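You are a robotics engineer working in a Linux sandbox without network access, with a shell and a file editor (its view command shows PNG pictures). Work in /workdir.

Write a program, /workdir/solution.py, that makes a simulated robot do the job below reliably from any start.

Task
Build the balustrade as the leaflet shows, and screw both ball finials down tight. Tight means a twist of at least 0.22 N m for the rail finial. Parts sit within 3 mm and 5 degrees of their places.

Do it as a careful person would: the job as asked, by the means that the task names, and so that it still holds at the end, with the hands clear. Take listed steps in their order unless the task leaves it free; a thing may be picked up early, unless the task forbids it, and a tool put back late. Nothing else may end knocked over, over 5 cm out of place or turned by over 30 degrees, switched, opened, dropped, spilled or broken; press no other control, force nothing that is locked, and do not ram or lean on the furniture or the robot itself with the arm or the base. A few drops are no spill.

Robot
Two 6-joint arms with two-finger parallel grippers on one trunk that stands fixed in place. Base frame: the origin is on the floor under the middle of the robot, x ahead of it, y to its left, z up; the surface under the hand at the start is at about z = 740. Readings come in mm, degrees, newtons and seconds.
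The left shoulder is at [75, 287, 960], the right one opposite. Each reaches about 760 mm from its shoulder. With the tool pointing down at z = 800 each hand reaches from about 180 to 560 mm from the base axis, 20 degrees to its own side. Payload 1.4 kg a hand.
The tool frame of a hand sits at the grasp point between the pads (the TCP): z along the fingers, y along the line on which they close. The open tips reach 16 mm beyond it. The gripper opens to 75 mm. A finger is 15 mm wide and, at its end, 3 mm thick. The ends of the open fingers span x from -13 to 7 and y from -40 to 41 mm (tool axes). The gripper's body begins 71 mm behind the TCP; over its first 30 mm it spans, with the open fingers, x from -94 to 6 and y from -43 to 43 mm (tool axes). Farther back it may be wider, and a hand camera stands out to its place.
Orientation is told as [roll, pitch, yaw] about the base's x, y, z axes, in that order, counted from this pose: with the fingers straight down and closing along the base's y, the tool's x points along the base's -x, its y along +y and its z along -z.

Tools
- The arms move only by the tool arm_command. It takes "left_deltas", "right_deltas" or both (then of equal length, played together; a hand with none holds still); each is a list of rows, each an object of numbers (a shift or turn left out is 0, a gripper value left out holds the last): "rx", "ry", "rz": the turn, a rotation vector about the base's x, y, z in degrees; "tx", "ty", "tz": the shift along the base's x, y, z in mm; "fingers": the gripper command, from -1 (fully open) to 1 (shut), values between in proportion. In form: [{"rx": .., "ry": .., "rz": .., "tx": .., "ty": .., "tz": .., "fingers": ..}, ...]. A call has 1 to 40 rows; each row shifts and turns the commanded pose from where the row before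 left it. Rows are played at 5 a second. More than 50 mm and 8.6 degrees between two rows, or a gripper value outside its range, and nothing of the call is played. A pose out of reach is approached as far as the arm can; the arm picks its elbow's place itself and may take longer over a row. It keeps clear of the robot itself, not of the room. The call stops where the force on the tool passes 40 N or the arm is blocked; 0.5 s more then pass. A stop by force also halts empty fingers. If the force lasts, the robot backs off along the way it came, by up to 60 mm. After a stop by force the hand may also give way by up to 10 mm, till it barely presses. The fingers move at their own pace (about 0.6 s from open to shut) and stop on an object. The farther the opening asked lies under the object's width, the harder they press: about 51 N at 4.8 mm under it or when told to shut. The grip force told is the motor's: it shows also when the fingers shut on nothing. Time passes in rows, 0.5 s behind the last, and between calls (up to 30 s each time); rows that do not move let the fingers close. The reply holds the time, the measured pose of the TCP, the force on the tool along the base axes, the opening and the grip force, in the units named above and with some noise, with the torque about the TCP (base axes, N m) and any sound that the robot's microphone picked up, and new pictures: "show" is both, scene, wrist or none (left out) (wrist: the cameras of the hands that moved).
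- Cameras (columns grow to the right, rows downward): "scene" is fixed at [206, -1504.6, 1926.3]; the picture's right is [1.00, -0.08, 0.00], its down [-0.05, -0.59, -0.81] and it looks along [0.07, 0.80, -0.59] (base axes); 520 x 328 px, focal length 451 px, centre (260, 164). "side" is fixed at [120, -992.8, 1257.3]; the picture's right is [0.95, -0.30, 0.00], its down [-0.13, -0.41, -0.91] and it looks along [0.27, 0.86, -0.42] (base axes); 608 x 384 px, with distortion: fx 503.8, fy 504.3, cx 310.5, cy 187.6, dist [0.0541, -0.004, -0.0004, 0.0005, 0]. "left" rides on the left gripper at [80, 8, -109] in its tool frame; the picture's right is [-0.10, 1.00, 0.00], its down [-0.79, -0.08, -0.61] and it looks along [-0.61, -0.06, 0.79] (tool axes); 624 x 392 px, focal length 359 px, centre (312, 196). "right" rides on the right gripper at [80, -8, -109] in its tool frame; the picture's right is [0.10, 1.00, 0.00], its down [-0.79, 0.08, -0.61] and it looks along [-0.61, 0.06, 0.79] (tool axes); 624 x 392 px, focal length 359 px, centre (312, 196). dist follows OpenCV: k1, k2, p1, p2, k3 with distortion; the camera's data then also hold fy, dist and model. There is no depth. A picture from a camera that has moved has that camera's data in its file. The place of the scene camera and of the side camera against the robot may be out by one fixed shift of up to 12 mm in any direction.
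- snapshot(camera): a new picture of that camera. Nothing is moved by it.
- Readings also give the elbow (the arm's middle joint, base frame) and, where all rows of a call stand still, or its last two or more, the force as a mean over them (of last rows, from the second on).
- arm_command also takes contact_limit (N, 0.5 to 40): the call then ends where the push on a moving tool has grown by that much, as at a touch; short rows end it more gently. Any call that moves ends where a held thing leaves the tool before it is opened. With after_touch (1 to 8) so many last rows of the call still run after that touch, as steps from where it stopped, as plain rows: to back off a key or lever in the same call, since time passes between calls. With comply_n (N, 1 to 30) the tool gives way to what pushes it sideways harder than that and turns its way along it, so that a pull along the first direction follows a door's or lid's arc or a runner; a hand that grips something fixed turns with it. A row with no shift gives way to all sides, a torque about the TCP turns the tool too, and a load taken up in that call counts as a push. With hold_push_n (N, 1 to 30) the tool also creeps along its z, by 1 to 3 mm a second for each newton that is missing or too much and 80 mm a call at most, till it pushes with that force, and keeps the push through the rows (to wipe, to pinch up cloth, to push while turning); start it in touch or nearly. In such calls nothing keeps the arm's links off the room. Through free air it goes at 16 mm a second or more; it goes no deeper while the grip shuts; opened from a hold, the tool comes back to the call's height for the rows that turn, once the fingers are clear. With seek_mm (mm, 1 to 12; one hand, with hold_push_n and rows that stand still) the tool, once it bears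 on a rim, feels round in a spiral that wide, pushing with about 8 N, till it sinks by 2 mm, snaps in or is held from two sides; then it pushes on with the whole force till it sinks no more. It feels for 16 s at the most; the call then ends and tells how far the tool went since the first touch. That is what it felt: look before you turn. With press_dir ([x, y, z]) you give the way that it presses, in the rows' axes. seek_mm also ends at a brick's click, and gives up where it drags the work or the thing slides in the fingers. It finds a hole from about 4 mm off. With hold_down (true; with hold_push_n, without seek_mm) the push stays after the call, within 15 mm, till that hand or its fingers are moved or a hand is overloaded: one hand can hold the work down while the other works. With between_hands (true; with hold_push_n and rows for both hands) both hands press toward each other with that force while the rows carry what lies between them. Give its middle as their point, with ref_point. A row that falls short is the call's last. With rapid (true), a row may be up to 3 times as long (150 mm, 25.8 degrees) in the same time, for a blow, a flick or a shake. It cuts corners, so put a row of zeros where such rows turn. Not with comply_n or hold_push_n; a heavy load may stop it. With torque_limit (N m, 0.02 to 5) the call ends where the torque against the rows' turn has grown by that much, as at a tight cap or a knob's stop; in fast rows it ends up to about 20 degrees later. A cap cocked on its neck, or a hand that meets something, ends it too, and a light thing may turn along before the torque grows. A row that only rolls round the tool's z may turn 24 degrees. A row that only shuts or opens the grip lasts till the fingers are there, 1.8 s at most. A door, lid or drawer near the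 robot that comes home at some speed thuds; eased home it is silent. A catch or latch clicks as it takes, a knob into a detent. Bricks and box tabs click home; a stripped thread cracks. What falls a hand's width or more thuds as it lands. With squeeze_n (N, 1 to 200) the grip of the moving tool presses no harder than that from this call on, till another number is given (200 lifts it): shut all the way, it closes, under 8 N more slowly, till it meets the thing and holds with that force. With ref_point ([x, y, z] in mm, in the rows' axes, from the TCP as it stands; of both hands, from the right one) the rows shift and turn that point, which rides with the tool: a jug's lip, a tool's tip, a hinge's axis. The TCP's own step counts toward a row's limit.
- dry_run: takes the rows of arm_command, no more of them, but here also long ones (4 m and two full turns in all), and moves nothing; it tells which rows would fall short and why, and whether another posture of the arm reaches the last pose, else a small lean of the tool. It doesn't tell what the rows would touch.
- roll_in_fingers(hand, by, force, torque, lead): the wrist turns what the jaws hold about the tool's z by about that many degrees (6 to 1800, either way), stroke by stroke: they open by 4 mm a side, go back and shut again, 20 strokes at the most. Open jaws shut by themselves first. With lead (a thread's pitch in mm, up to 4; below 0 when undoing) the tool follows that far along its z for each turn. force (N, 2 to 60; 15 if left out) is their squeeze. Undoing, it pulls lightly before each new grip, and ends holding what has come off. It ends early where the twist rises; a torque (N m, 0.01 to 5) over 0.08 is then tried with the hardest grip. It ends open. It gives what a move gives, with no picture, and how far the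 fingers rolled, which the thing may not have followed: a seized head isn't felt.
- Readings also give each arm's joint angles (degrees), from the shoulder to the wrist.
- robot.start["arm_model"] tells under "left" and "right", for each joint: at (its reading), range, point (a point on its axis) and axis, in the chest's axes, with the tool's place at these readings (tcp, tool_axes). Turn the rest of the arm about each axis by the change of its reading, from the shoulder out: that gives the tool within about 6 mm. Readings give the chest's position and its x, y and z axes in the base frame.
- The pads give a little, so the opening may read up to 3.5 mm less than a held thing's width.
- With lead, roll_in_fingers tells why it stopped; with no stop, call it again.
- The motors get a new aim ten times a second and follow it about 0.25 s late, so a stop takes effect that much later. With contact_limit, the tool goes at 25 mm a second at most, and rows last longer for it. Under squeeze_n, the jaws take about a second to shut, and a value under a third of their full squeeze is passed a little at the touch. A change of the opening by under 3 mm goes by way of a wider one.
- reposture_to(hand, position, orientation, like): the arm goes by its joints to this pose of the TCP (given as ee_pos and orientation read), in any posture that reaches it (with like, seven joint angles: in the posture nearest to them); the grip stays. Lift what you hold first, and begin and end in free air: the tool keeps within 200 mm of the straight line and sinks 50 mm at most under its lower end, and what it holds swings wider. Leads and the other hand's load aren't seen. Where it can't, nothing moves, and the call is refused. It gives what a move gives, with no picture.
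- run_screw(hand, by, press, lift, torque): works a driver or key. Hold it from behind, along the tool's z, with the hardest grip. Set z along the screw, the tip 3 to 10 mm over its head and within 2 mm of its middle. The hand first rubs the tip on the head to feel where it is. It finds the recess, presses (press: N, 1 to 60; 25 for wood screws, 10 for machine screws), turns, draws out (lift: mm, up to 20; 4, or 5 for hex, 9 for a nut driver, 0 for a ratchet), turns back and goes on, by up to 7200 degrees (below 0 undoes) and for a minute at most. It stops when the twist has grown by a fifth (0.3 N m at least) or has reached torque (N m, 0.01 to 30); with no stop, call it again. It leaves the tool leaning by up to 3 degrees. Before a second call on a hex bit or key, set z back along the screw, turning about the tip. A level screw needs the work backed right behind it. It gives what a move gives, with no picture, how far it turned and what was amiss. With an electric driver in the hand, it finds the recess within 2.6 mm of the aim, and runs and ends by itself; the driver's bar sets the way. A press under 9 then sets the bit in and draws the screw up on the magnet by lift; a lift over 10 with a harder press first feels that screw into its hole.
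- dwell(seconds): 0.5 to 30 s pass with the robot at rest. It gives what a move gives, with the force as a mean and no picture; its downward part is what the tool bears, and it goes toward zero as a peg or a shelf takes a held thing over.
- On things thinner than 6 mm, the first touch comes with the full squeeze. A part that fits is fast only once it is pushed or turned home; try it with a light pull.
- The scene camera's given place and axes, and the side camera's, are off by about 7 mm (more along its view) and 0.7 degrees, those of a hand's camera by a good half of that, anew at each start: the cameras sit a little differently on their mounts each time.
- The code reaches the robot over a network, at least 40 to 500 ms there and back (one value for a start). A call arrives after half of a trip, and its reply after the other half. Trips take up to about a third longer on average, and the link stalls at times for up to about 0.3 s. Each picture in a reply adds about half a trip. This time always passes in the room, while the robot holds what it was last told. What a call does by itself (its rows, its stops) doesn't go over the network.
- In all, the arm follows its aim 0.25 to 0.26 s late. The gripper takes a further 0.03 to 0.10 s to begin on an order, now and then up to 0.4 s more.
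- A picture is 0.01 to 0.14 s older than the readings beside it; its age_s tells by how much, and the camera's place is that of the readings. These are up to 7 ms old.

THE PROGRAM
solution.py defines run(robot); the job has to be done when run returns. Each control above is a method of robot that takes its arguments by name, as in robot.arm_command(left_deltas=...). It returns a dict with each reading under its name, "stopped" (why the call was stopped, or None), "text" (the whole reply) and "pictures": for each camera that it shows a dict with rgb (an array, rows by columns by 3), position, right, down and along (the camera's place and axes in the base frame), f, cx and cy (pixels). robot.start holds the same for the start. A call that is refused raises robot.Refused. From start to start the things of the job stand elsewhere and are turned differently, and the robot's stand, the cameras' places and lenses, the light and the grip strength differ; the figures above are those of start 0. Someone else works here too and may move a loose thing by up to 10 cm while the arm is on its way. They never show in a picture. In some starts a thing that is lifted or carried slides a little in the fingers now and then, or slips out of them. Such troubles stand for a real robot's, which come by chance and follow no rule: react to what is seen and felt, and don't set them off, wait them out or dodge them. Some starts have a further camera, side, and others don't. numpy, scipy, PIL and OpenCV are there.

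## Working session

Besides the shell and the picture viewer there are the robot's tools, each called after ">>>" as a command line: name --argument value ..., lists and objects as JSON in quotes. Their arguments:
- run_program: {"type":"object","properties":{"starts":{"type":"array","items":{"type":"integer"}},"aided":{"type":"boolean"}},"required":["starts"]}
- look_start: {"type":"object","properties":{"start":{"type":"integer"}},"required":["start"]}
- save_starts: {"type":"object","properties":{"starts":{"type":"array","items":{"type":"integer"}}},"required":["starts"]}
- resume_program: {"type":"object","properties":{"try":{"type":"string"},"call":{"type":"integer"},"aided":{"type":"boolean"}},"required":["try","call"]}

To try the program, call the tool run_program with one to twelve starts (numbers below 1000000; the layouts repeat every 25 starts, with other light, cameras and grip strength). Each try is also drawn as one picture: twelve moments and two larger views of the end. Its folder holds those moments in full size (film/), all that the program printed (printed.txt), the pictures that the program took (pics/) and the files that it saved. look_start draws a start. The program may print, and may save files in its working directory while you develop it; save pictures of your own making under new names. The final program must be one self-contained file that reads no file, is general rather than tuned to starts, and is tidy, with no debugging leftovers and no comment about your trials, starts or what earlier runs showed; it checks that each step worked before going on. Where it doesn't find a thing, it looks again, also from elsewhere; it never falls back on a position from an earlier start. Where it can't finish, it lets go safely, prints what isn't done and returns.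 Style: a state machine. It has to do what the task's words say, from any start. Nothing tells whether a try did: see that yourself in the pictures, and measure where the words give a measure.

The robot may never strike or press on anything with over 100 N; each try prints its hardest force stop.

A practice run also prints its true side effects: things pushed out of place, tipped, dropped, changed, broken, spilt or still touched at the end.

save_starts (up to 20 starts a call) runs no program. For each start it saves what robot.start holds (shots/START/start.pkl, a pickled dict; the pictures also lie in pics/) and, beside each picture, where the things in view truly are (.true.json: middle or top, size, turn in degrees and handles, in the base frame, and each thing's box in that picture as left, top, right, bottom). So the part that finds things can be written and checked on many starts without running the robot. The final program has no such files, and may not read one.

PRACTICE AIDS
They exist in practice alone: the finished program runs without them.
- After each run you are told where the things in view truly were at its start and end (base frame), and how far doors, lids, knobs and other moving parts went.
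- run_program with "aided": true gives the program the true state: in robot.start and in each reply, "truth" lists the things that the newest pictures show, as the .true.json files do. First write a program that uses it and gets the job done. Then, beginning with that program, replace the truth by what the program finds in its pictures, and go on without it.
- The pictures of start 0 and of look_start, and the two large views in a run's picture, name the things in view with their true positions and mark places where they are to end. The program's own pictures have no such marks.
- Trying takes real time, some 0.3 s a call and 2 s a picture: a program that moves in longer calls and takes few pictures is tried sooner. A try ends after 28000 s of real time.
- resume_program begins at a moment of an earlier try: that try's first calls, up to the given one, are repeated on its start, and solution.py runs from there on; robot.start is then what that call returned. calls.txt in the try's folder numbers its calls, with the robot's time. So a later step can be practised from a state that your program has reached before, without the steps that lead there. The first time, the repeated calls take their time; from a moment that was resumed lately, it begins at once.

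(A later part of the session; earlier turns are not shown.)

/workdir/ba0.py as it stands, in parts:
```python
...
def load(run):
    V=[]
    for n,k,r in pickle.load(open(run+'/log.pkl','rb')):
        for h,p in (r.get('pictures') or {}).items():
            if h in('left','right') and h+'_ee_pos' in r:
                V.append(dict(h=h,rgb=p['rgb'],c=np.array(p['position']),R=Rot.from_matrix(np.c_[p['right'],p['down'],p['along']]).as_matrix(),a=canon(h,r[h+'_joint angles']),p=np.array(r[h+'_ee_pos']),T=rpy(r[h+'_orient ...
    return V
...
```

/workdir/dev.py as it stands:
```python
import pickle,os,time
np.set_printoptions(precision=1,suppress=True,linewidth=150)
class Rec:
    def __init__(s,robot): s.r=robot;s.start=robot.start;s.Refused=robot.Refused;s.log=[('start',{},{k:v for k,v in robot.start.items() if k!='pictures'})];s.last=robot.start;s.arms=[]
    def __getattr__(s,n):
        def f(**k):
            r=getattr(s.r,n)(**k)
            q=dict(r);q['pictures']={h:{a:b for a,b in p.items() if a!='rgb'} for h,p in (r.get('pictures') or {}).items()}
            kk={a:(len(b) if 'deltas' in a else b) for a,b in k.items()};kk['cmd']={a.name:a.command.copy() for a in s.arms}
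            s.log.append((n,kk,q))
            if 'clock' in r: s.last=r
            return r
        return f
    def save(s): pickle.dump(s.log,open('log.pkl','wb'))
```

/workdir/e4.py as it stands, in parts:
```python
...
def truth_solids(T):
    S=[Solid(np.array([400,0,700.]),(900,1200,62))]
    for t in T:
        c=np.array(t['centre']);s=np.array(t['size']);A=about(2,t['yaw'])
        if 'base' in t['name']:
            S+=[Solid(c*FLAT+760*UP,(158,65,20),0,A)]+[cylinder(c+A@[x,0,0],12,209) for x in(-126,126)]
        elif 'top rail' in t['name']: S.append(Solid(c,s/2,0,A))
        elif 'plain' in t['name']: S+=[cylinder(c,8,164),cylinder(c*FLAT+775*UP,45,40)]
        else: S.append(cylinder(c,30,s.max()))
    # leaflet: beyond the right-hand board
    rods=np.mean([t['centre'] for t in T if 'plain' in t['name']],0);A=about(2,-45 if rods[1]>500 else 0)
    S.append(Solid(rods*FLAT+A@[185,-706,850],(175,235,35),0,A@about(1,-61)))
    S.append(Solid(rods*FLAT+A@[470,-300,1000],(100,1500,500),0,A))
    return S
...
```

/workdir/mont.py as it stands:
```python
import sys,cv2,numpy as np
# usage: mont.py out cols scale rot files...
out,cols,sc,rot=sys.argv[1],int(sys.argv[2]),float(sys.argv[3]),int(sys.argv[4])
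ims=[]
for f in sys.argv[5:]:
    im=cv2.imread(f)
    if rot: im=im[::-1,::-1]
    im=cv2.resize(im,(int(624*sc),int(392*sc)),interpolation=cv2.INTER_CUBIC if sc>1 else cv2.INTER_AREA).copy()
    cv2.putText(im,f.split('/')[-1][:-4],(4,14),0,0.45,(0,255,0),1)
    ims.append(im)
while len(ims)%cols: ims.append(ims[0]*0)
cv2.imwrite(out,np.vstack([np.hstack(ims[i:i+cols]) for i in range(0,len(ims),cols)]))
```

>>> run_program --starts '[1,2,3,4,5,6,7,8,9,10,11,12]' --aided true

```text
start 1: the program ran to its end; ended at 521 s after 189 calls; force stops 0; side effects: none; picture: runs/010_start1/film.png
truly, at the start (base frame, mm): balustrade base middle [467.0, -37.0, 844.0], turned -89.0 degrees; post foot cover middle [275.0, 304.0, 764.0], turned -20.0 degrees; post foot cover middle [497.0, 197.0, 749.0], turned 14.0 degrees; plain baluster middle [440.0, 343.0, 837.0], turned -94.0 degrees; plain baluster middle [436.0, 283.0, 837.0], turned -94.0 degrees; plain baluster middle [432.0, 223.0, 837.0], turned -94.0 degrees; baluster sleeve middle [378.0, 175.0, 778.0], turned 1.0 degrees; baluster cup middle [372.0, 420.0, 762.0], turned 48.0 degrees; baluster sleeve middle [216.0, 114.0, 763.0], turned -1.0 degrees; baluster bead middle [448.0, -305.0, 771.0], turned -16.0 degrees; baluster bead middle [380.0, -504.0, 756.0], turned -44.0 degrees; slim urn middle [489.0, -407.0, 786.0], turned -147.0 degrees; top rail middle [260.0, -40.0, 771.0], turned -90.0 degrees; finial collar middle [240.0, -275.0, 761.0], turned -90.0 degrees; finial collar middle [343.0, -104.0, 746.0], turned -174.0 degrees; rail finial middle [339.0, -316.0, 778.0], turned 73.0 degrees
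truly, at the end (base frame, mm): balustrade base middle [467.0, -37.0, 844.0], turned -89.0 degrees; post foot cover middle [275.0, 304.0, 764.0], turned -20.0 degrees; plain baluster middle [440.0, 343.0, 837.0], turned -94.0 degrees; plain baluster middle [436.0, 283.0, 837.0], turned -94.0 degrees; plain baluster middle [432.0, 223.0, 837.0], turned -94.0 degrees; baluster sleeve middle [378.0, 175.0, 778.0], turned 1.0 degrees; baluster cup middle [372.0, 420.0, 762.0], turned 48.0 degrees; baluster sleeve middle [216.0, 114.0, 763.0], turned -1.0 degrees; baluster bead middle [448.0, -305.0, 771.0], turned -16.0 degrees; baluster bead middle [380.0, -504.0, 756.0], turned -44.0 degrees; slim urn middle [489.0, -407.0, 786.0], turned -147.0 degrees; top rail middle [260.0, -40.0, 771.0], turned -90.0 degrees; finial collar middle [240.0, -275.0, 761.0], turned -90.0 degrees; finial collar middle [343.0, -104.0, 746.0], turned -174.0 degrees; rail finial middle [339.0, -316.0, 778.0], turned 73.0 degrees; rail finial middle [263.0, -339.0, 778.0], turned -16.0 degrees

start 2: the program ran to its end; ended at 457 s after 186 calls; force stops 0; side effects: none; picture: runs/010_start2/film.png
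truly, at the start (base frame, mm): balustrade base middle [515.0, -37.0, 844.0], turned -91.0 degrees; post foot cover middle [586.0, 258.0, 749.0], turned -110.0 degrees; post foot cover middle [386.0, 70.0, 749.0], turned -48.0 degrees; plain baluster middle [498.0, 355.0, 837.0], turned -88.0 degrees; plain baluster middle [500.0, 295.0, 837.0], turned -88.0 degrees; plain baluster middle [501.0, 235.0, 837.0], turned -88.0 degrees; baluster sleeve middle [578.0, 327.0, 763.0], turned 3.0 degrees; baluster cup middle [410.0, 273.0, 770.0], turned -93.0 degrees; baluster sleeve middle [315.0, 194.0, 778.0], turned 123.0 degrees; baluster bead middle [378.0, -191.0, 756.0], turned 163.0 degrees; baluster bead middle [578.0, -364.0, 756.0], turned -78.0 degrees; slim urn middle [371.0, -274.0, 786.0], turned 13.0 degrees; top rail middle [303.0, -28.0, 771.0], turned -89.0 degrees; finial collar middle [369.0, -50.0, 746.0], turned -81.0 degrees; finial collar middle [381.0, -134.0, 746.0], turned -89.0 degrees; rail finial middle [301.0, -364.0, 778.0], turned 162.0 degrees
truly, at the end (base frame, mm): balustrade base middle [515.0, -37.0, 844.0], turned -91.0 degrees; post foot cover middle [586.0, 258.0, 749.0], turned -110.0 degrees; post foot cover middle [386.0, 70.0, 749.0], turned -48.0 degrees; plain baluster middle [498.0, 355.0, 837.0], turned -88.0 degrees; plain baluster middle [500.0, 295.0, 837.0], turned -88.0 degrees; plain baluster middle [501.0, 235.0, 837.0], turned -88.0 degrees; baluster sleeve middle [578.0, 327.0, 763.0], turned 3.0 degrees; baluster cup middle [410.0, 273.0, 770.0], turned -93.0 degrees; baluster sleeve middle [315.0, 194.0, 778.0], turned 123.0 degrees; baluster bead middle [378.0, -191.0, 756.0], turned 163.0 degrees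; baluster bead middle [578.0, -364.0, 756.0], turned -78.0 degrees; slim urn middle [371.0, -274.0, 786.0], turned 13.0 degrees; top rail middle [303.0, -28.0, 771.0], turned -89.0 degrees; finial collar middle [369.0, -50.0, 746.0], turned -81.0 degrees; finial collar middle [381.0, -134.0, 746.0], turned -89.0 degrees; rail finial middle [301.0, -364.0, 778.0], turned 162.0 degrees

start 3: the program ran to its end; ended at 564 s after 189 calls; force stops 0; side effects: none; picture: runs/010_start3/film.png
truly, at the start (base frame, mm): balustrade base middle [450.0, 10.0, 844.0], turned -90.0 degrees; post foot cover middle [268.0, 270.0, 764.0], turned -66.0 degrees; post foot cover middle [253.0, 496.0, 749.0], turned 52.0 degrees; plain baluster middle [430.0, 404.0, 837.0], turned -90.0 degrees; plain baluster middle [430.0, 344.0, 837.0], turned -90.0 degrees; plain baluster middle [430.0, 284.0, 837.0], turned -90.0 degrees; baluster sleeve middle [551.0, 262.0, 763.0], turned -18.0 degrees; baluster cup middle [347.0, -1.0, 755.0], turned -25.0 degrees; baluster sleeve middle [333.0, 171.0, 763.0], turned -128.0 degrees; baluster bead middle [200.0, -363.0, 771.0], turned 126.0 degrees; baluster bead middle [291.0, -325.0, 771.0], turned 71.0 degrees; slim urn middle [557.0, 7.0, 771.0], turned -77.0 degrees; top rail middle [253.0, 9.0, 771.0], turned -87.0 degrees; finial collar middle [226.0, -220.0, 761.0], turned -91.0 degrees; finial collar middle [263.0, -445.0, 746.0], turned -15.0 degrees; rail finial middle [373.0, -431.0, 763.0], turned -32.0 degrees
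truly, at the end (base frame, mm): balustrade base middle [450.0, 10.0, 844.0], turned -90.0 degrees; post foot cover middle [268.0, 270.0, 764.0], turned -66.0 degrees; post foot cover middle [253.0, 496.0, 749.0], turned 52.0 degrees; plain baluster middle [430.0, 404.0, 837.0], turned -90.0 degrees; plain baluster middle [430.0, 344.0, 837.0], turned -90.0 degrees; plain baluster middle [430.0, 284.0, 837.0], turned -90.0 degrees; baluster sleeve middle [551.0, 262.0, 763.0], turned -18.0 degrees; baluster cup middle [347.0, -1.0, 755.0], turned -25.0 degrees; baluster sleeve middle [333.0, 171.0, 763.0], turned -128.0 degrees; baluster bead middle [200.0, -363.0, 771.0], turned 126.0 degrees; baluster bead middle [291.0, -325.0, 771.0], turned 71.0 degrees; slim urn middle [557.0, 7.0, 771.0], turned -77.0 degrees; top rail middle [253.0, 9.0, 771.0], turned -87.0 degrees; finial collar middle [226.0, -220.0, 761.0], turned -91.0 degrees; finial collar middle [263.0, -445.0, 746.0], turned -15.0 degrees; rail finial middle [373.0, -431.0, 763.0], turned -32.0 degrees

start 4: the program ran to its end; ended at 518 s after 188 calls; force stops 0; side effects: none; picture: runs/010_start4/film.png
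truly, at the start (base frame, mm): balustrade base middle [558.0, 55.0, 844.0], turned 13.0 degrees; post foot cover middle [324.0, 437.0, 764.0], turned -100.0 degrees; post foot cover middle [310.0, 285.0, 764.0], turned 99.0 degrees; plain baluster middle [519.0, 406.0, 837.0], turned -91.0 degrees; plain baluster middle [517.0, 346.0, 837.0], turned -91.0 degrees; plain baluster middle [516.0, 286.0, 837.0], turned -91.0 degrees; baluster sleeve middle [596.0, 429.0, 763.0], turned -174.0 degrees; baluster cup middle [441.0, 308.0, 770.0], turned -147.0 degrees; baluster sleeve middle [556.0, 501.0, 763.0], turned 173.0 degrees; baluster bead middle [278.0, -431.0, 756.0], turned 102.0 degrees; baluster bead middle [394.0, -391.0, 756.0], turned -12.0 degrees; slim urn middle [434.0, -92.0, 771.0], turned -133.0 degrees; top rail middle [326.0, 50.0, 771.0], turned -83.0 degrees; finial collar middle [288.0, -185.0, 761.0], turned -90.0 degrees; finial collar middle [288.0, -255.0, 761.0], turned -90.0 degrees; rail finial middle [510.0, -362.0, 778.0], turned -46.0 degrees
truly, at the end (base frame, mm): balustrade base middle [558.0, 55.0, 844.0], turned 13.0 degrees; post foot cover middle [324.0, 437.0, 764.0], turned -100.0 degrees; post foot cover middle [310.0, 285.0, 764.0], turned 99.0 degrees; plain baluster middle [519.0, 406.0, 837.0], turned -91.0 degrees; plain baluster middle [517.0, 346.0, 837.0], turned -91.0 degrees; plain baluster middle [516.0, 286.0, 837.0], turned -91.0 degrees; baluster sleeve middle [596.0, 429.0, 763.0], turned -174.0 degrees; baluster cup middle [441.0, 308.0, 770.0], turned -147.0 degrees; baluster bead middle [278.0, -431.0, 756.0], turned 102.0 degrees; baluster bead middle [394.0, -391.0, 756.0], turned -12.0 degrees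; slim urn middle [434.0, -92.0, 771.0], turned -133.0 degrees; top rail middle [326.0, 50.0, 771.0], turned -83.0 degrees; finial collar middle [288.0, -185.0, 761.0], turned -90.0 degrees; finial collar middle [288.0, -255.0, 761.0], turned -90.0 degrees; rail finial middle [510.0, -362.0, 778.0], turned -46.0 degrees; rail finial middle [366.0, -320.0, 778.0], turned -35.0 degrees

start 5: the program ran to its end; ended at 501 s after 187 calls; force stops 0; side effects: none; picture: runs/010_start5/film.png
truly, at the start (base frame, mm): balustrade base middle [512.0, -145.0, 844.0], turned -93.0 degrees; post foot cover middle [383.0, 156.0, 764.0], turned -19.0 degrees; post foot cover middle [315.0, 317.0, 749.0], turned 70.0 degrees; plain baluster middle [508.0, 213.0, 837.0], turned -93.0 degrees; plain baluster middle [505.0, 153.0, 837.0], turned -93.0 degrees; plain baluster middle [503.0, 93.0, 837.0], turned -93.0 degrees; baluster sleeve middle [258.0, -18.0, 763.0], turned 169.0 degrees; baluster cup middle [407.0, 307.0, 758.0], turned 178.0 degrees; baluster sleeve middle [503.0, 47.0, 778.0], turned -172.0 degrees; baluster bead middle [468.0, -344.0, 771.0], turned 172.0 degrees; baluster bead middle [375.0, -597.0, 756.0], turned -57.0 degrees; slim urn middle [443.0, -640.0, 771.0], turned -127.0 degrees; top rail middle [319.0, -148.0, 771.0], turned -92.0 degrees; finial collar middle [290.0, -375.0, 761.0], turned -90.0 degrees; finial collar middle [394.0, -265.0, 746.0], turned 176.0 degrees; rail finial middle [542.0, -524.0, 778.0], turned 37.0 degrees
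truly, at the end (base frame, mm): balustrade base middle [512.0, -145.0, 844.0], turned -93.0 degrees; post foot cover middle [383.0, 156.0, 764.0], turned -19.0 degrees; post foot cover middle [315.0, 317.0, 749.0], turned 70.0 degrees; plain baluster middle [508.0, 213.0, 837.0], turned -93.0 degrees; plain baluster middle [505.0, 153.0, 837.0], turned -93.0 degrees; plain baluster middle [503.0, 93.0, 837.0], turned -93.0 degrees; baluster sleeve middle [258.0, -18.0, 763.0], turned 169.0 degrees; baluster cup middle [407.0, 307.0, 758.0], turned 178.0 degrees; baluster sleeve middle [503.0, 47.0, 778.0], turned -172.0 degrees; baluster bead middle [468.0, -344.0, 771.0], turned 172.0 degrees; baluster bead middle [375.0, -597.0, 756.0], turned -57.0 degrees; slim urn middle [443.0, -640.0, 771.0], turned -127.0 degrees; top rail middle [319.0, -148.0, 771.0], turned -92.0 degrees; finial collar middle [290.0, -375.0, 761.0], turned -90.0 degrees; finial collar middle [394.0, -265.0, 746.0], turned 176.0 degrees; rail finial middle [542.0, -524.0, 778.0], turned 37.0 degrees

start 6: the program ran to its end; ended at 532 s after 187 calls; force stops 0; side effects: none; picture: runs/010_start6/film.png
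truly, at the start (base frame, mm): balustrade base middle [480.0, -13.0, 844.0], turned 16.0 degrees; post foot cover middle [480.0, 194.0, 764.0], turned 93.0 degrees; post foot cover middle [369.0, 441.0, 757.0], turned -18.0 degrees; plain baluster middle [468.0, 365.0, 837.0], turned -89.0 degrees; plain baluster middle [468.0, 305.0, 837.0], turned -89.0 degrees; plain baluster middle [469.0, 245.0, 837.0], turned -89.0 degrees; baluster sleeve middle [269.0, 291.0, 778.0], turned 9.0 degrees; baluster cup middle [229.0, 367.0, 770.0], turned -19.0 degrees; baluster sleeve middle [283.0, 454.0, 763.0], turned 179.0 degrees; baluster bead middle [228.0, -401.0, 771.0], turned 2.0 degrees; baluster bead middle [481.0, -248.0, 771.0], turned -94.0 degrees; slim urn middle [434.0, -344.0, 786.0], turned -47.0 degrees; top rail middle [253.0, 9.0, 771.0], turned -92.0 degrees; finial collar middle [265.0, -226.0, 761.0], turned -93.0 degrees; finial collar middle [261.0, -296.0, 761.0], turned -93.0 degrees; rail finial middle [213.0, -185.0, 763.0], turned -150.0 degrees
truly, at the end (base frame, mm): balustrade base middle [480.0, -13.0, 844.0], turned 16.0 degrees; post foot cover middle [480.0, 194.0, 764.0], turned 93.0 degrees; post foot cover middle [369.0, 441.0, 757.0], turned -18.0 degrees; plain baluster middle [468.0, 365.0, 837.0], turned -89.0 degrees; plain baluster middle [468.0, 305.0, 837.0], turned -89.0 degrees; plain baluster middle [469.0, 245.0, 837.0], turned -89.0 degrees; baluster sleeve middle [269.0, 291.0, 778.0], turned 9.0 degrees; baluster cup middle [229.0, 367.0, 770.0], turned -19.0 degrees; baluster sleeve middle [283.0, 454.0, 763.0], turned 179.0 degrees; baluster bead middle [228.0, -401.0, 771.0], turned 2.0 degrees; baluster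 bead middle [481.0, -248.0, 771.0], turned -94.0 degrees; slim urn middle [434.0, -344.0, 786.0], turned -47.0 degrees; top rail middle [253.0, 9.0, 771.0], turned -92.0 degrees; finial collar middle [265.0, -226.0, 761.0], turned -93.0 degrees; finial collar middle [261.0, -296.0, 761.0], turned -93.0 degrees; rail finial middle [213.0, -185.0, 763.0], turned -150.0 degrees

start 7: the program ran to its end; ended at 551 s after 187 calls; force stops 0; side effects: none; picture: runs/010_start7/film.png
truly, at the start (base frame, mm): balustrade base middle [500.0, 60.0, 844.0], turned -90.0 degrees; post foot cover middle [371.0, 531.0, 749.0], turned -112.0 degrees; post foot cover middle [373.0, 308.0, 764.0], turned -3.0 degrees; plain baluster middle [510.0, 425.0, 837.0], turned -90.0 degrees; plain baluster middle [510.0, 365.0, 837.0], turned -90.0 degrees; plain baluster middle [510.0, 305.0, 837.0], turned -90.0 degrees; baluster sleeve middle [405.0, 124.0, 763.0], turned 174.0 degrees; baluster cup middle [394.0, 207.0, 755.0], turned 18.0 degrees; baluster sleeve middle [380.0, 47.0, 763.0], turned -94.0 degrees; baluster bead middle [363.0, -174.0, 771.0], turned -98.0 degrees; baluster bead middle [480.0, -150.0, 771.0], turned -157.0 degrees; slim urn middle [515.0, -343.0, 786.0], turned 26.0 degrees; top rail middle [311.0, 77.0, 771.0], turned -89.0 degrees; finial collar middle [350.0, -405.0, 746.0], turned 36.0 degrees; finial collar middle [290.0, -245.0, 761.0], turned -90.0 degrees; rail finial middle [238.0, -322.0, 763.0], turned -173.0 degrees
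truly, at the end (base frame, mm): balustrade base middle [500.0, 60.0, 844.0], turned -90.0 degrees; post foot cover middle [371.0, 531.0, 749.0], turned -112.0 degrees; post foot cover middle [373.0, 308.0, 764.0], turned -3.0 degrees; plain baluster middle [510.0, 425.0, 837.0], turned -90.0 degrees; plain baluster middle [510.0, 365.0, 837.0], turned -90.0 degrees; plain baluster middle [510.0, 305.0, 837.0], turned -90.0 degrees; baluster sleeve middle [405.0, 124.0, 763.0], turned 174.0 degrees; baluster cup middle [368.0, 177.0, 755.0], turned 19.0 degrees; baluster sleeve middle [380.0, 47.0, 763.0], turned -94.0 degrees; baluster bead middle [363.0, -174.0, 771.0], turned -98.0 degrees; baluster bead middle [480.0, -150.0, 771.0], turned -157.0 degrees; slim urn middle [515.0, -343.0, 786.0], turned 26.0 degrees; top rail middle [311.0, 77.0, 771.0], turned -89.0 degrees; finial collar middle [350.0, -405.0, 746.0], turned 36.0 degrees; finial collar middle [290.0, -245.0, 761.0], turned -90.0 degrees; rail finial middle [238.0, -322.0, 763.0], turned -173.0 degrees

start 8: the program ran to its end; ended at 533 s after 187 calls; force stops 0; side effects: none; picture: runs/010_start8/film.png
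truly, at the start (base frame, mm): balustrade base middle [665.0, 35.0, 844.0], turned -25.0 degrees; post foot cover middle [675.0, 257.0, 757.0], turned 104.0 degrees; post foot cover middle [382.0, 481.0, 749.0], turned -136.0 degrees; plain baluster middle [626.0, 371.0, 837.0], turned -95.0 degrees; plain baluster middle [620.0, 311.0, 837.0], turned -95.0 degrees; plain baluster middle [614.0, 251.0, 837.0], turned -95.0 degrees; baluster sleeve middle [520.0, 234.0, 778.0], turned 59.0 degrees; baluster cup middle [442.0, 386.0, 770.0], turned -149.0 degrees; baluster sleeve middle [349.0, -14.0, 763.0], turned 160.0 degrees; baluster bead middle [487.0, -160.0, 756.0], turned 15.0 degrees; baluster bead middle [556.0, -373.0, 771.0], turned -49.0 degrees; slim urn middle [452.0, -467.0, 771.0], turned -7.0 degrees; top rail middle [422.0, -11.0, 771.0], turned -89.0 degrees; finial collar middle [390.0, -452.0, 746.0], turned -13.0 degrees; finial collar middle [390.0, -295.0, 761.0], turned -90.0 degrees; rail finial middle [364.0, -390.0, 778.0], turned -84.0 degrees
truly, at the end (base frame, mm): balustrade base middle [665.0, 35.0, 844.0], turned -25.0 degrees; post foot cover middle [675.0, 257.0, 757.0], turned 104.0 degrees; post foot cover middle [382.0, 481.0, 749.0], turned -136.0 degrees; plain baluster middle [626.0, 371.0, 837.0], turned -95.0 degrees; plain baluster middle [620.0, 311.0, 837.0], turned -95.0 degrees; plain baluster middle [614.0, 251.0, 837.0], turned -95.0 degrees; baluster sleeve middle [520.0, 234.0, 778.0], turned 59.0 degrees; baluster cup middle [442.0, 386.0, 770.0], turned -149.0 degrees; baluster sleeve middle [349.0, -14.0, 763.0], turned 160.0 degrees; baluster bead middle [487.0, -160.0, 756.0], turned 15.0 degrees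; baluster bead middle [556.0, -373.0, 771.0], turned -49.0 degrees; slim urn middle [452.0, -467.0, 771.0], turned -7.0 degrees; top rail middle [422.0, -11.0, 771.0], turned -89.0 degrees; finial collar middle [390.0, -452.0, 746.0], turned -13.0 degrees; finial collar middle [390.0, -295.0, 761.0], turned -90.0 degrees; rail finial middle [364.0, -390.0, 778.0], turned -84.0 degrees

start 9: the program ran to its end; ended at 525 s after 190 calls; force stops 0; side effects: none; picture: runs/010_start9/film.png
truly, at the start (base frame, mm): balustrade base middle [562.0, -104.0, 844.0], turned 2.0 degrees; post foot cover middle [407.0, 365.0, 749.0], turned 174.0 degrees; post foot cover middle [212.0, 68.0, 749.0], turned 177.0 degrees; plain baluster middle [460.0, 275.0, 837.0], turned -90.0 degrees; plain baluster middle [460.0, 215.0, 837.0], turned -90.0 degrees; plain baluster middle [460.0, 155.0, 837.0], turned -90.0 degrees; baluster sleeve middle [527.0, 347.0, 763.0], turned 91.0 degrees; baluster cup middle [516.0, 154.0, 763.0], turned -142.0 degrees; baluster sleeve middle [193.0, 359.0, 763.0], turned 54.0 degrees; baluster bead middle [284.0, -530.0, 756.0], turned -167.0 degrees; baluster bead middle [307.0, -384.0, 771.0], turned 0.0 degrees; slim urn middle [446.0, -344.0, 786.0], turned -111.0 degrees; top rail middle [277.0, -119.0, 761.0], turned -60.0 degrees; finial collar middle [240.0, -325.0, 761.0], turned -90.0 degrees; finial collar middle [240.0, -395.0, 761.0], turned -90.0 degrees; rail finial middle [508.0, -181.0, 757.0], turned 13.0 degrees
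truly, at the end (base frame, mm): balustrade base middle [562.0, -104.0, 844.0], turned 2.0 degrees; post foot cover middle [407.0, 365.0, 749.0], turned 174.0 degrees; post foot cover middle [212.0, 68.0, 749.0], turned 177.0 degrees; plain baluster middle [460.0, 275.0, 837.0], turned -90.0 degrees; plain baluster middle [460.0, 215.0, 837.0], turned -90.0 degrees; plain baluster middle [460.0, 155.0, 837.0], turned -90.0 degrees; baluster sleeve middle [527.0, 347.0, 763.0], turned 91.0 degrees; baluster cup middle [516.0, 154.0, 763.0], turned -142.0 degrees; baluster sleeve middle [193.0, 359.0, 763.0], turned 54.0 degrees; baluster bead middle [284.0, -530.0, 756.0], turned -167.0 degrees; baluster bead middle [307.0, -384.0, 771.0], turned 0.0 degrees; slim urn middle [446.0, -344.0, 786.0], turned -111.0 degrees; top rail middle [277.0, -119.0, 761.0], turned -60.0 degrees; finial collar middle [240.0, -325.0, 761.0], turned -90.0 degrees; finial collar middle [240.0, -395.0, 761.0], turned -90.0 degrees; rail finial middle [508.0, -181.0, 757.0], turned 13.0 degrees

start 10: the program ran to its end; ended at 483 s after 186 calls; force stops 0; side effects: none; picture: runs/010_start10/film.png
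truly, at the start (base frame, mm): balustrade base middle [574.0, -68.0, 844.0], turned -26.0 degrees; post foot cover middle [389.0, 217.0, 764.0], turned -72.0 degrees; post foot cover middle [438.0, 374.0, 749.0], turned 136.0 degrees; plain baluster middle [560.0, 275.0, 837.0], turned -90.0 degrees; plain baluster middle [560.0, 215.0, 837.0], turned -90.0 degrees; plain baluster middle [560.0, 155.0, 837.0], turned -90.0 degrees; baluster sleeve middle [330.0, 120.0, 778.0], turned 172.0 degrees; baluster cup middle [479.0, 225.0, 770.0], turned -96.0 degrees; baluster sleeve middle [633.0, 208.0, 752.0], turned 93.0 degrees; baluster bead middle [477.0, -186.0, 760.0], turned -160.0 degrees; baluster bead middle [553.0, -491.0, 771.0], turned 13.0 degrees; slim urn middle [560.0, -332.0, 786.0], turned -176.0 degrees; top rail middle [360.0, -90.0, 771.0], turned -90.0 degrees; finial collar middle [479.0, -549.0, 746.0], turned 65.0 degrees; finial collar middle [340.0, -395.0, 761.0], turned -90.0 degrees; rail finial middle [298.0, -267.0, 763.0], turned 130.0 degrees
truly, at the end (base frame, mm): balustrade base middle [574.0, -68.0, 844.0], turned -26.0 degrees; post foot cover middle [389.0, 217.0, 764.0], turned -72.0 degrees; post foot cover middle [438.0, 374.0, 749.0], turned 136.0 degrees; plain baluster middle [560.0, 275.0, 837.0], turned -90.0 degrees; plain baluster middle [560.0, 215.0, 837.0], turned -90.0 degrees; plain baluster middle [560.0, 155.0, 837.0], turned -90.0 degrees; baluster sleeve middle [330.0, 120.0, 778.0], turned 172.0 degrees; baluster cup middle [479.0, 225.0, 770.0], turned -96.0 degrees; baluster sleeve middle [633.0, 208.0, 752.0], turned 93.0 degrees; baluster bead middle [477.0, -186.0, 760.0], turned -160.0 degrees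; baluster bead middle [553.0, -491.0, 771.0], turned 13.0 degrees; slim urn middle [560.0, -332.0, 786.0], turned -176.0 degrees; top rail middle [360.0, -90.0, 771.0], turned -90.0 degrees; finial collar middle [479.0, -549.0, 746.0], turned 65.0 degrees; finial collar middle [340.0, -395.0, 761.0], turned -90.0 degrees; rail finial middle [298.0, -267.0, 763.0], turned 130.0 degrees

start 11: the program ran to its end; ended at 493 s after 186 calls; force stops 0; side effects: none; picture: runs/010_start11/film.png
truly, at the start (base frame, mm): balustrade base middle [527.0, -23.0, 844.0], turned 14.0 degrees; post foot cover middle [372.0, 309.0, 764.0], turned -153.0 degrees; post foot cover middle [236.0, 52.0, 749.0], turned -1.0 degrees; plain baluster middle [507.0, 321.0, 837.0], turned -90.0 degrees; plain baluster middle [507.0, 261.0, 837.0], turned -90.0 degrees; plain baluster middle [508.0, 201.0, 837.0], turned -90.0 degrees; baluster sleeve middle [542.0, 410.0, 763.0], turned -117.0 degrees; baluster cup middle [414.0, 182.0, 770.0], turned -25.0 degrees; baluster sleeve middle [400.0, 373.0, 778.0], turned -112.0 degrees; baluster bead middle [506.0, -453.0, 771.0], turned -54.0 degrees; baluster bead middle [381.0, -206.0, 756.0], turned 89.0 degrees; slim urn middle [294.0, -360.0, 786.0], turned -94.0 degrees; top rail middle [310.0, -40.0, 771.0], turned -90.0 degrees; finial collar middle [290.0, -275.0, 761.0], turned -90.0 degrees; finial collar middle [406.0, -504.0, 746.0], turned -167.0 degrees; rail finial middle [368.0, -303.0, 778.0], turned 138.0 degrees
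truly, at the end (base frame, mm): balustrade base middle [527.0, -23.0, 844.0], turned 14.0 degrees; post foot cover middle [372.0, 309.0, 764.0], turned -153.0 degrees; post foot cover middle [236.0, 52.0, 749.0], turned -1.0 degrees; plain baluster middle [507.0, 321.0, 837.0], turned -90.0 degrees; plain baluster middle [507.0, 261.0, 837.0], turned -90.0 degrees; plain baluster middle [508.0, 201.0, 837.0], turned -90.0 degrees; baluster sleeve middle [542.0, 410.0, 763.0], turned -117.0 degrees; baluster cup middle [414.0, 182.0, 770.0], turned -25.0 degrees; baluster sleeve middle [400.0, 373.0, 778.0], turned -112.0 degrees; baluster bead middle [506.0, -453.0, 771.0], turned -54.0 degrees; baluster bead middle [381.0, -206.0, 756.0], turned 89.0 degrees; slim urn middle [294.0, -360.0, 786.0], turned -94.0 degrees; top rail middle [310.0, -40.0, 771.0], turned -90.0 degrees; finial collar middle [290.0, -275.0, 761.0], turned -90.0 degrees; finial collar middle [406.0, -504.0, 746.0], turned -167.0 degrees; rail finial middle [368.0, -303.0, 778.0], turned 138.0 degrees

start 12: the program ran to its end; ended at 534 s after 190 calls; force stops 0; side effects: none; picture: runs/010_start12/film.png
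truly, at the start (base frame, mm): balustrade base middle [524.0, -41.0, 844.0], turned -179.0 degrees; post foot cover middle [526.0, 286.0, 757.0], turned 34.0 degrees; post foot cover middle [335.0, 233.0, 764.0], turned -82.0 degrees; plain baluster middle [463.0, 265.0, 837.0], turned -91.0 degrees; plain baluster middle [462.0, 205.0, 837.0], turned -91.0 degrees; plain baluster middle [461.0, 145.0, 837.0], turned -91.0 degrees; baluster sleeve middle [218.0, 341.0, 763.0], turned -39.0 degrees; baluster cup middle [345.0, 372.0, 755.0], turned 151.0 degrees; baluster sleeve middle [335.0, 60.0, 763.0], turned -99.0 degrees; baluster bead middle [274.0, -469.0, 771.0], turned -90.0 degrees; baluster bead middle [444.0, -497.0, 771.0], turned -31.0 degrees; slim urn middle [296.0, -287.0, 786.0], turned -30.0 degrees; top rail middle [260.0, -90.0, 771.0], turned -90.0 degrees; finial collar middle [329.0, -205.0, 746.0], turned 137.0 degrees; finial collar middle [413.0, -170.0, 746.0], turned 90.0 degrees; rail finial middle [349.0, -418.0, 778.0], turned 14.0 degrees
truly, at the end (base frame, mm): balustrade base middle [524.0, -41.0, 844.0], turned -179.0 degrees; post foot cover middle [526.0, 286.0, 757.0], turned 34.0 degrees; post foot cover middle [335.0, 233.0, 764.0], turned -82.0 degrees; plain baluster middle [463.0, 265.0, 837.0], turned -91.0 degrees; plain baluster middle [462.0, 205.0, 837.0], turned -91.0 degrees; plain baluster middle [461.0, 145.0, 837.0], turned -91.0 degrees; baluster sleeve middle [218.0, 341.0, 763.0], turned -39.0 degrees; baluster cup middle [345.0, 372.0, 755.0], turned 151.0 degrees; baluster sleeve middle [335.0, 60.0, 763.0], turned -99.0 degrees; baluster bead middle [274.0, -469.0, 771.0], turned -90.0 degrees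; baluster bead middle [444.0, -497.0, 771.0], turned -31.0 degrees; slim urn middle [296.0, -287.0, 786.0], turned -30.0 degrees; top rail middle [260.0, -90.0, 771.0], turned -90.0 degrees; finial collar middle [329.0, -205.0, 746.0], turned 137.0 degrees; finial collar middle [413.0, -170.0, 746.0], turned 90.0 degrees; rail finial middle [349.0, -418.0, 778.0], turned 14.0 degrees
```

```bash
cd /workdir; python3 - <<'E'
import json
for n in (14,19):
    T=json.load(open(f'shots/{n}/pics/000_scene.true.json'))['things']
    print([(t['name'][:9],t['centre'],t['yaw']) for t in T if 'plain' in t['name'] or 'top' in t['name'] or 'base' in t['name'] or 'collar' in t['name']])
E
python3 mont.py v/a.png 2 1.2 0 shots/14/pics/000_scene.png shots/19/pics/000_scene.png
```

```text
[('balustrad', [412.0, 392.0, 844.0], -135.0), ('plain bal', [195.0, 595.0, 837.0], -39.0), ('plain bal', [242.0, 557.0, 837.0], -39.0), ('plain bal', [288.0, 519.0, 837.0], -39.0), ('top rail', [297.0, 128.0, 749.0], -46.0), ('finial co', [470.0, 11.0, 761.0], -45.0), ('finial co', [513.0, 177.0, 746.0], -87.0)]
[('balustrad', [552.0, 439.0, 844.0], -104.0), ('plain bal', [237.0, 626.0, 837.0], -45.0), ('plain bal', [279.0, 583.0, 837.0], -45.0), ('plain bal', [322.0, 541.0, 837.0], -45.0), ('top rail', [356.0, 220.0, 771.0], -46.0), ('finial co', [506.0, 46.0, 761.0], -45.0), ('finial co', [511.0, 163.0, 746.0], 156.0)]
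```

View /workdir/v/a.png

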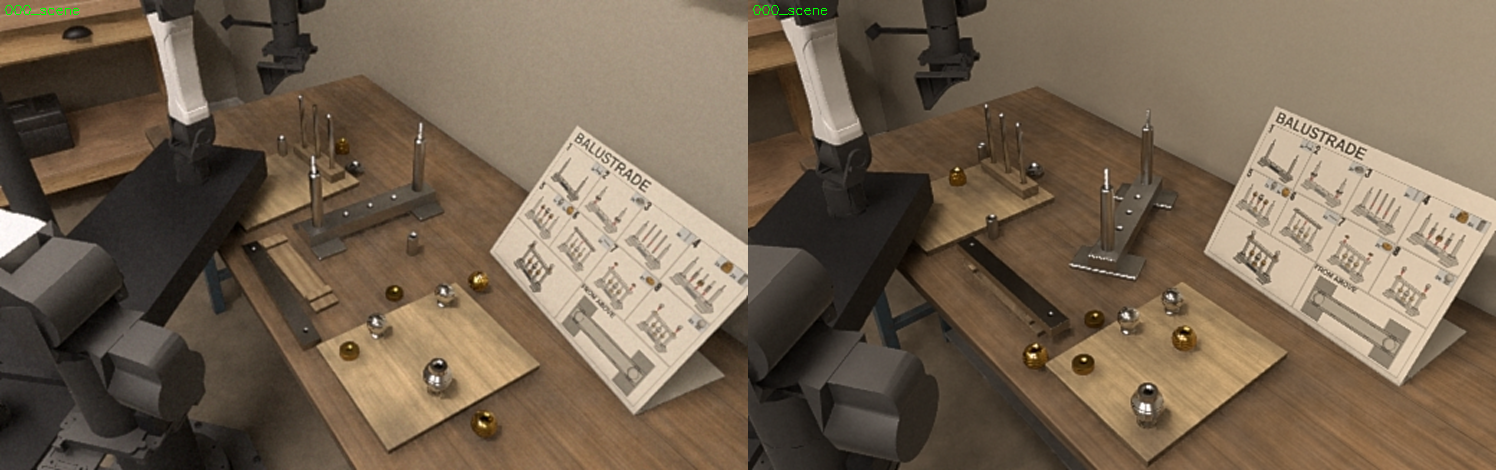

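```bash
cd /workdir; sed -i 's/about(2,-45 if rods/about(2,45 if rods/' e4.py; cat src/10_geometry.py src/20_kinematics.py src/30_arm.py dev.py e4.py > solution.py; python3 fake.py 14 19 2>&1 | tail -5; du -sh runs/010_start1; df -h /workdir | tail -1
```

```text
14 time 506.59999999998735 cpu 9.064193964004517
19 time 496.5999999999881 cpu 9.224406957626343
34M	runs/010_start1
/dev/vda        252G  2.6G   79G   4% /
```

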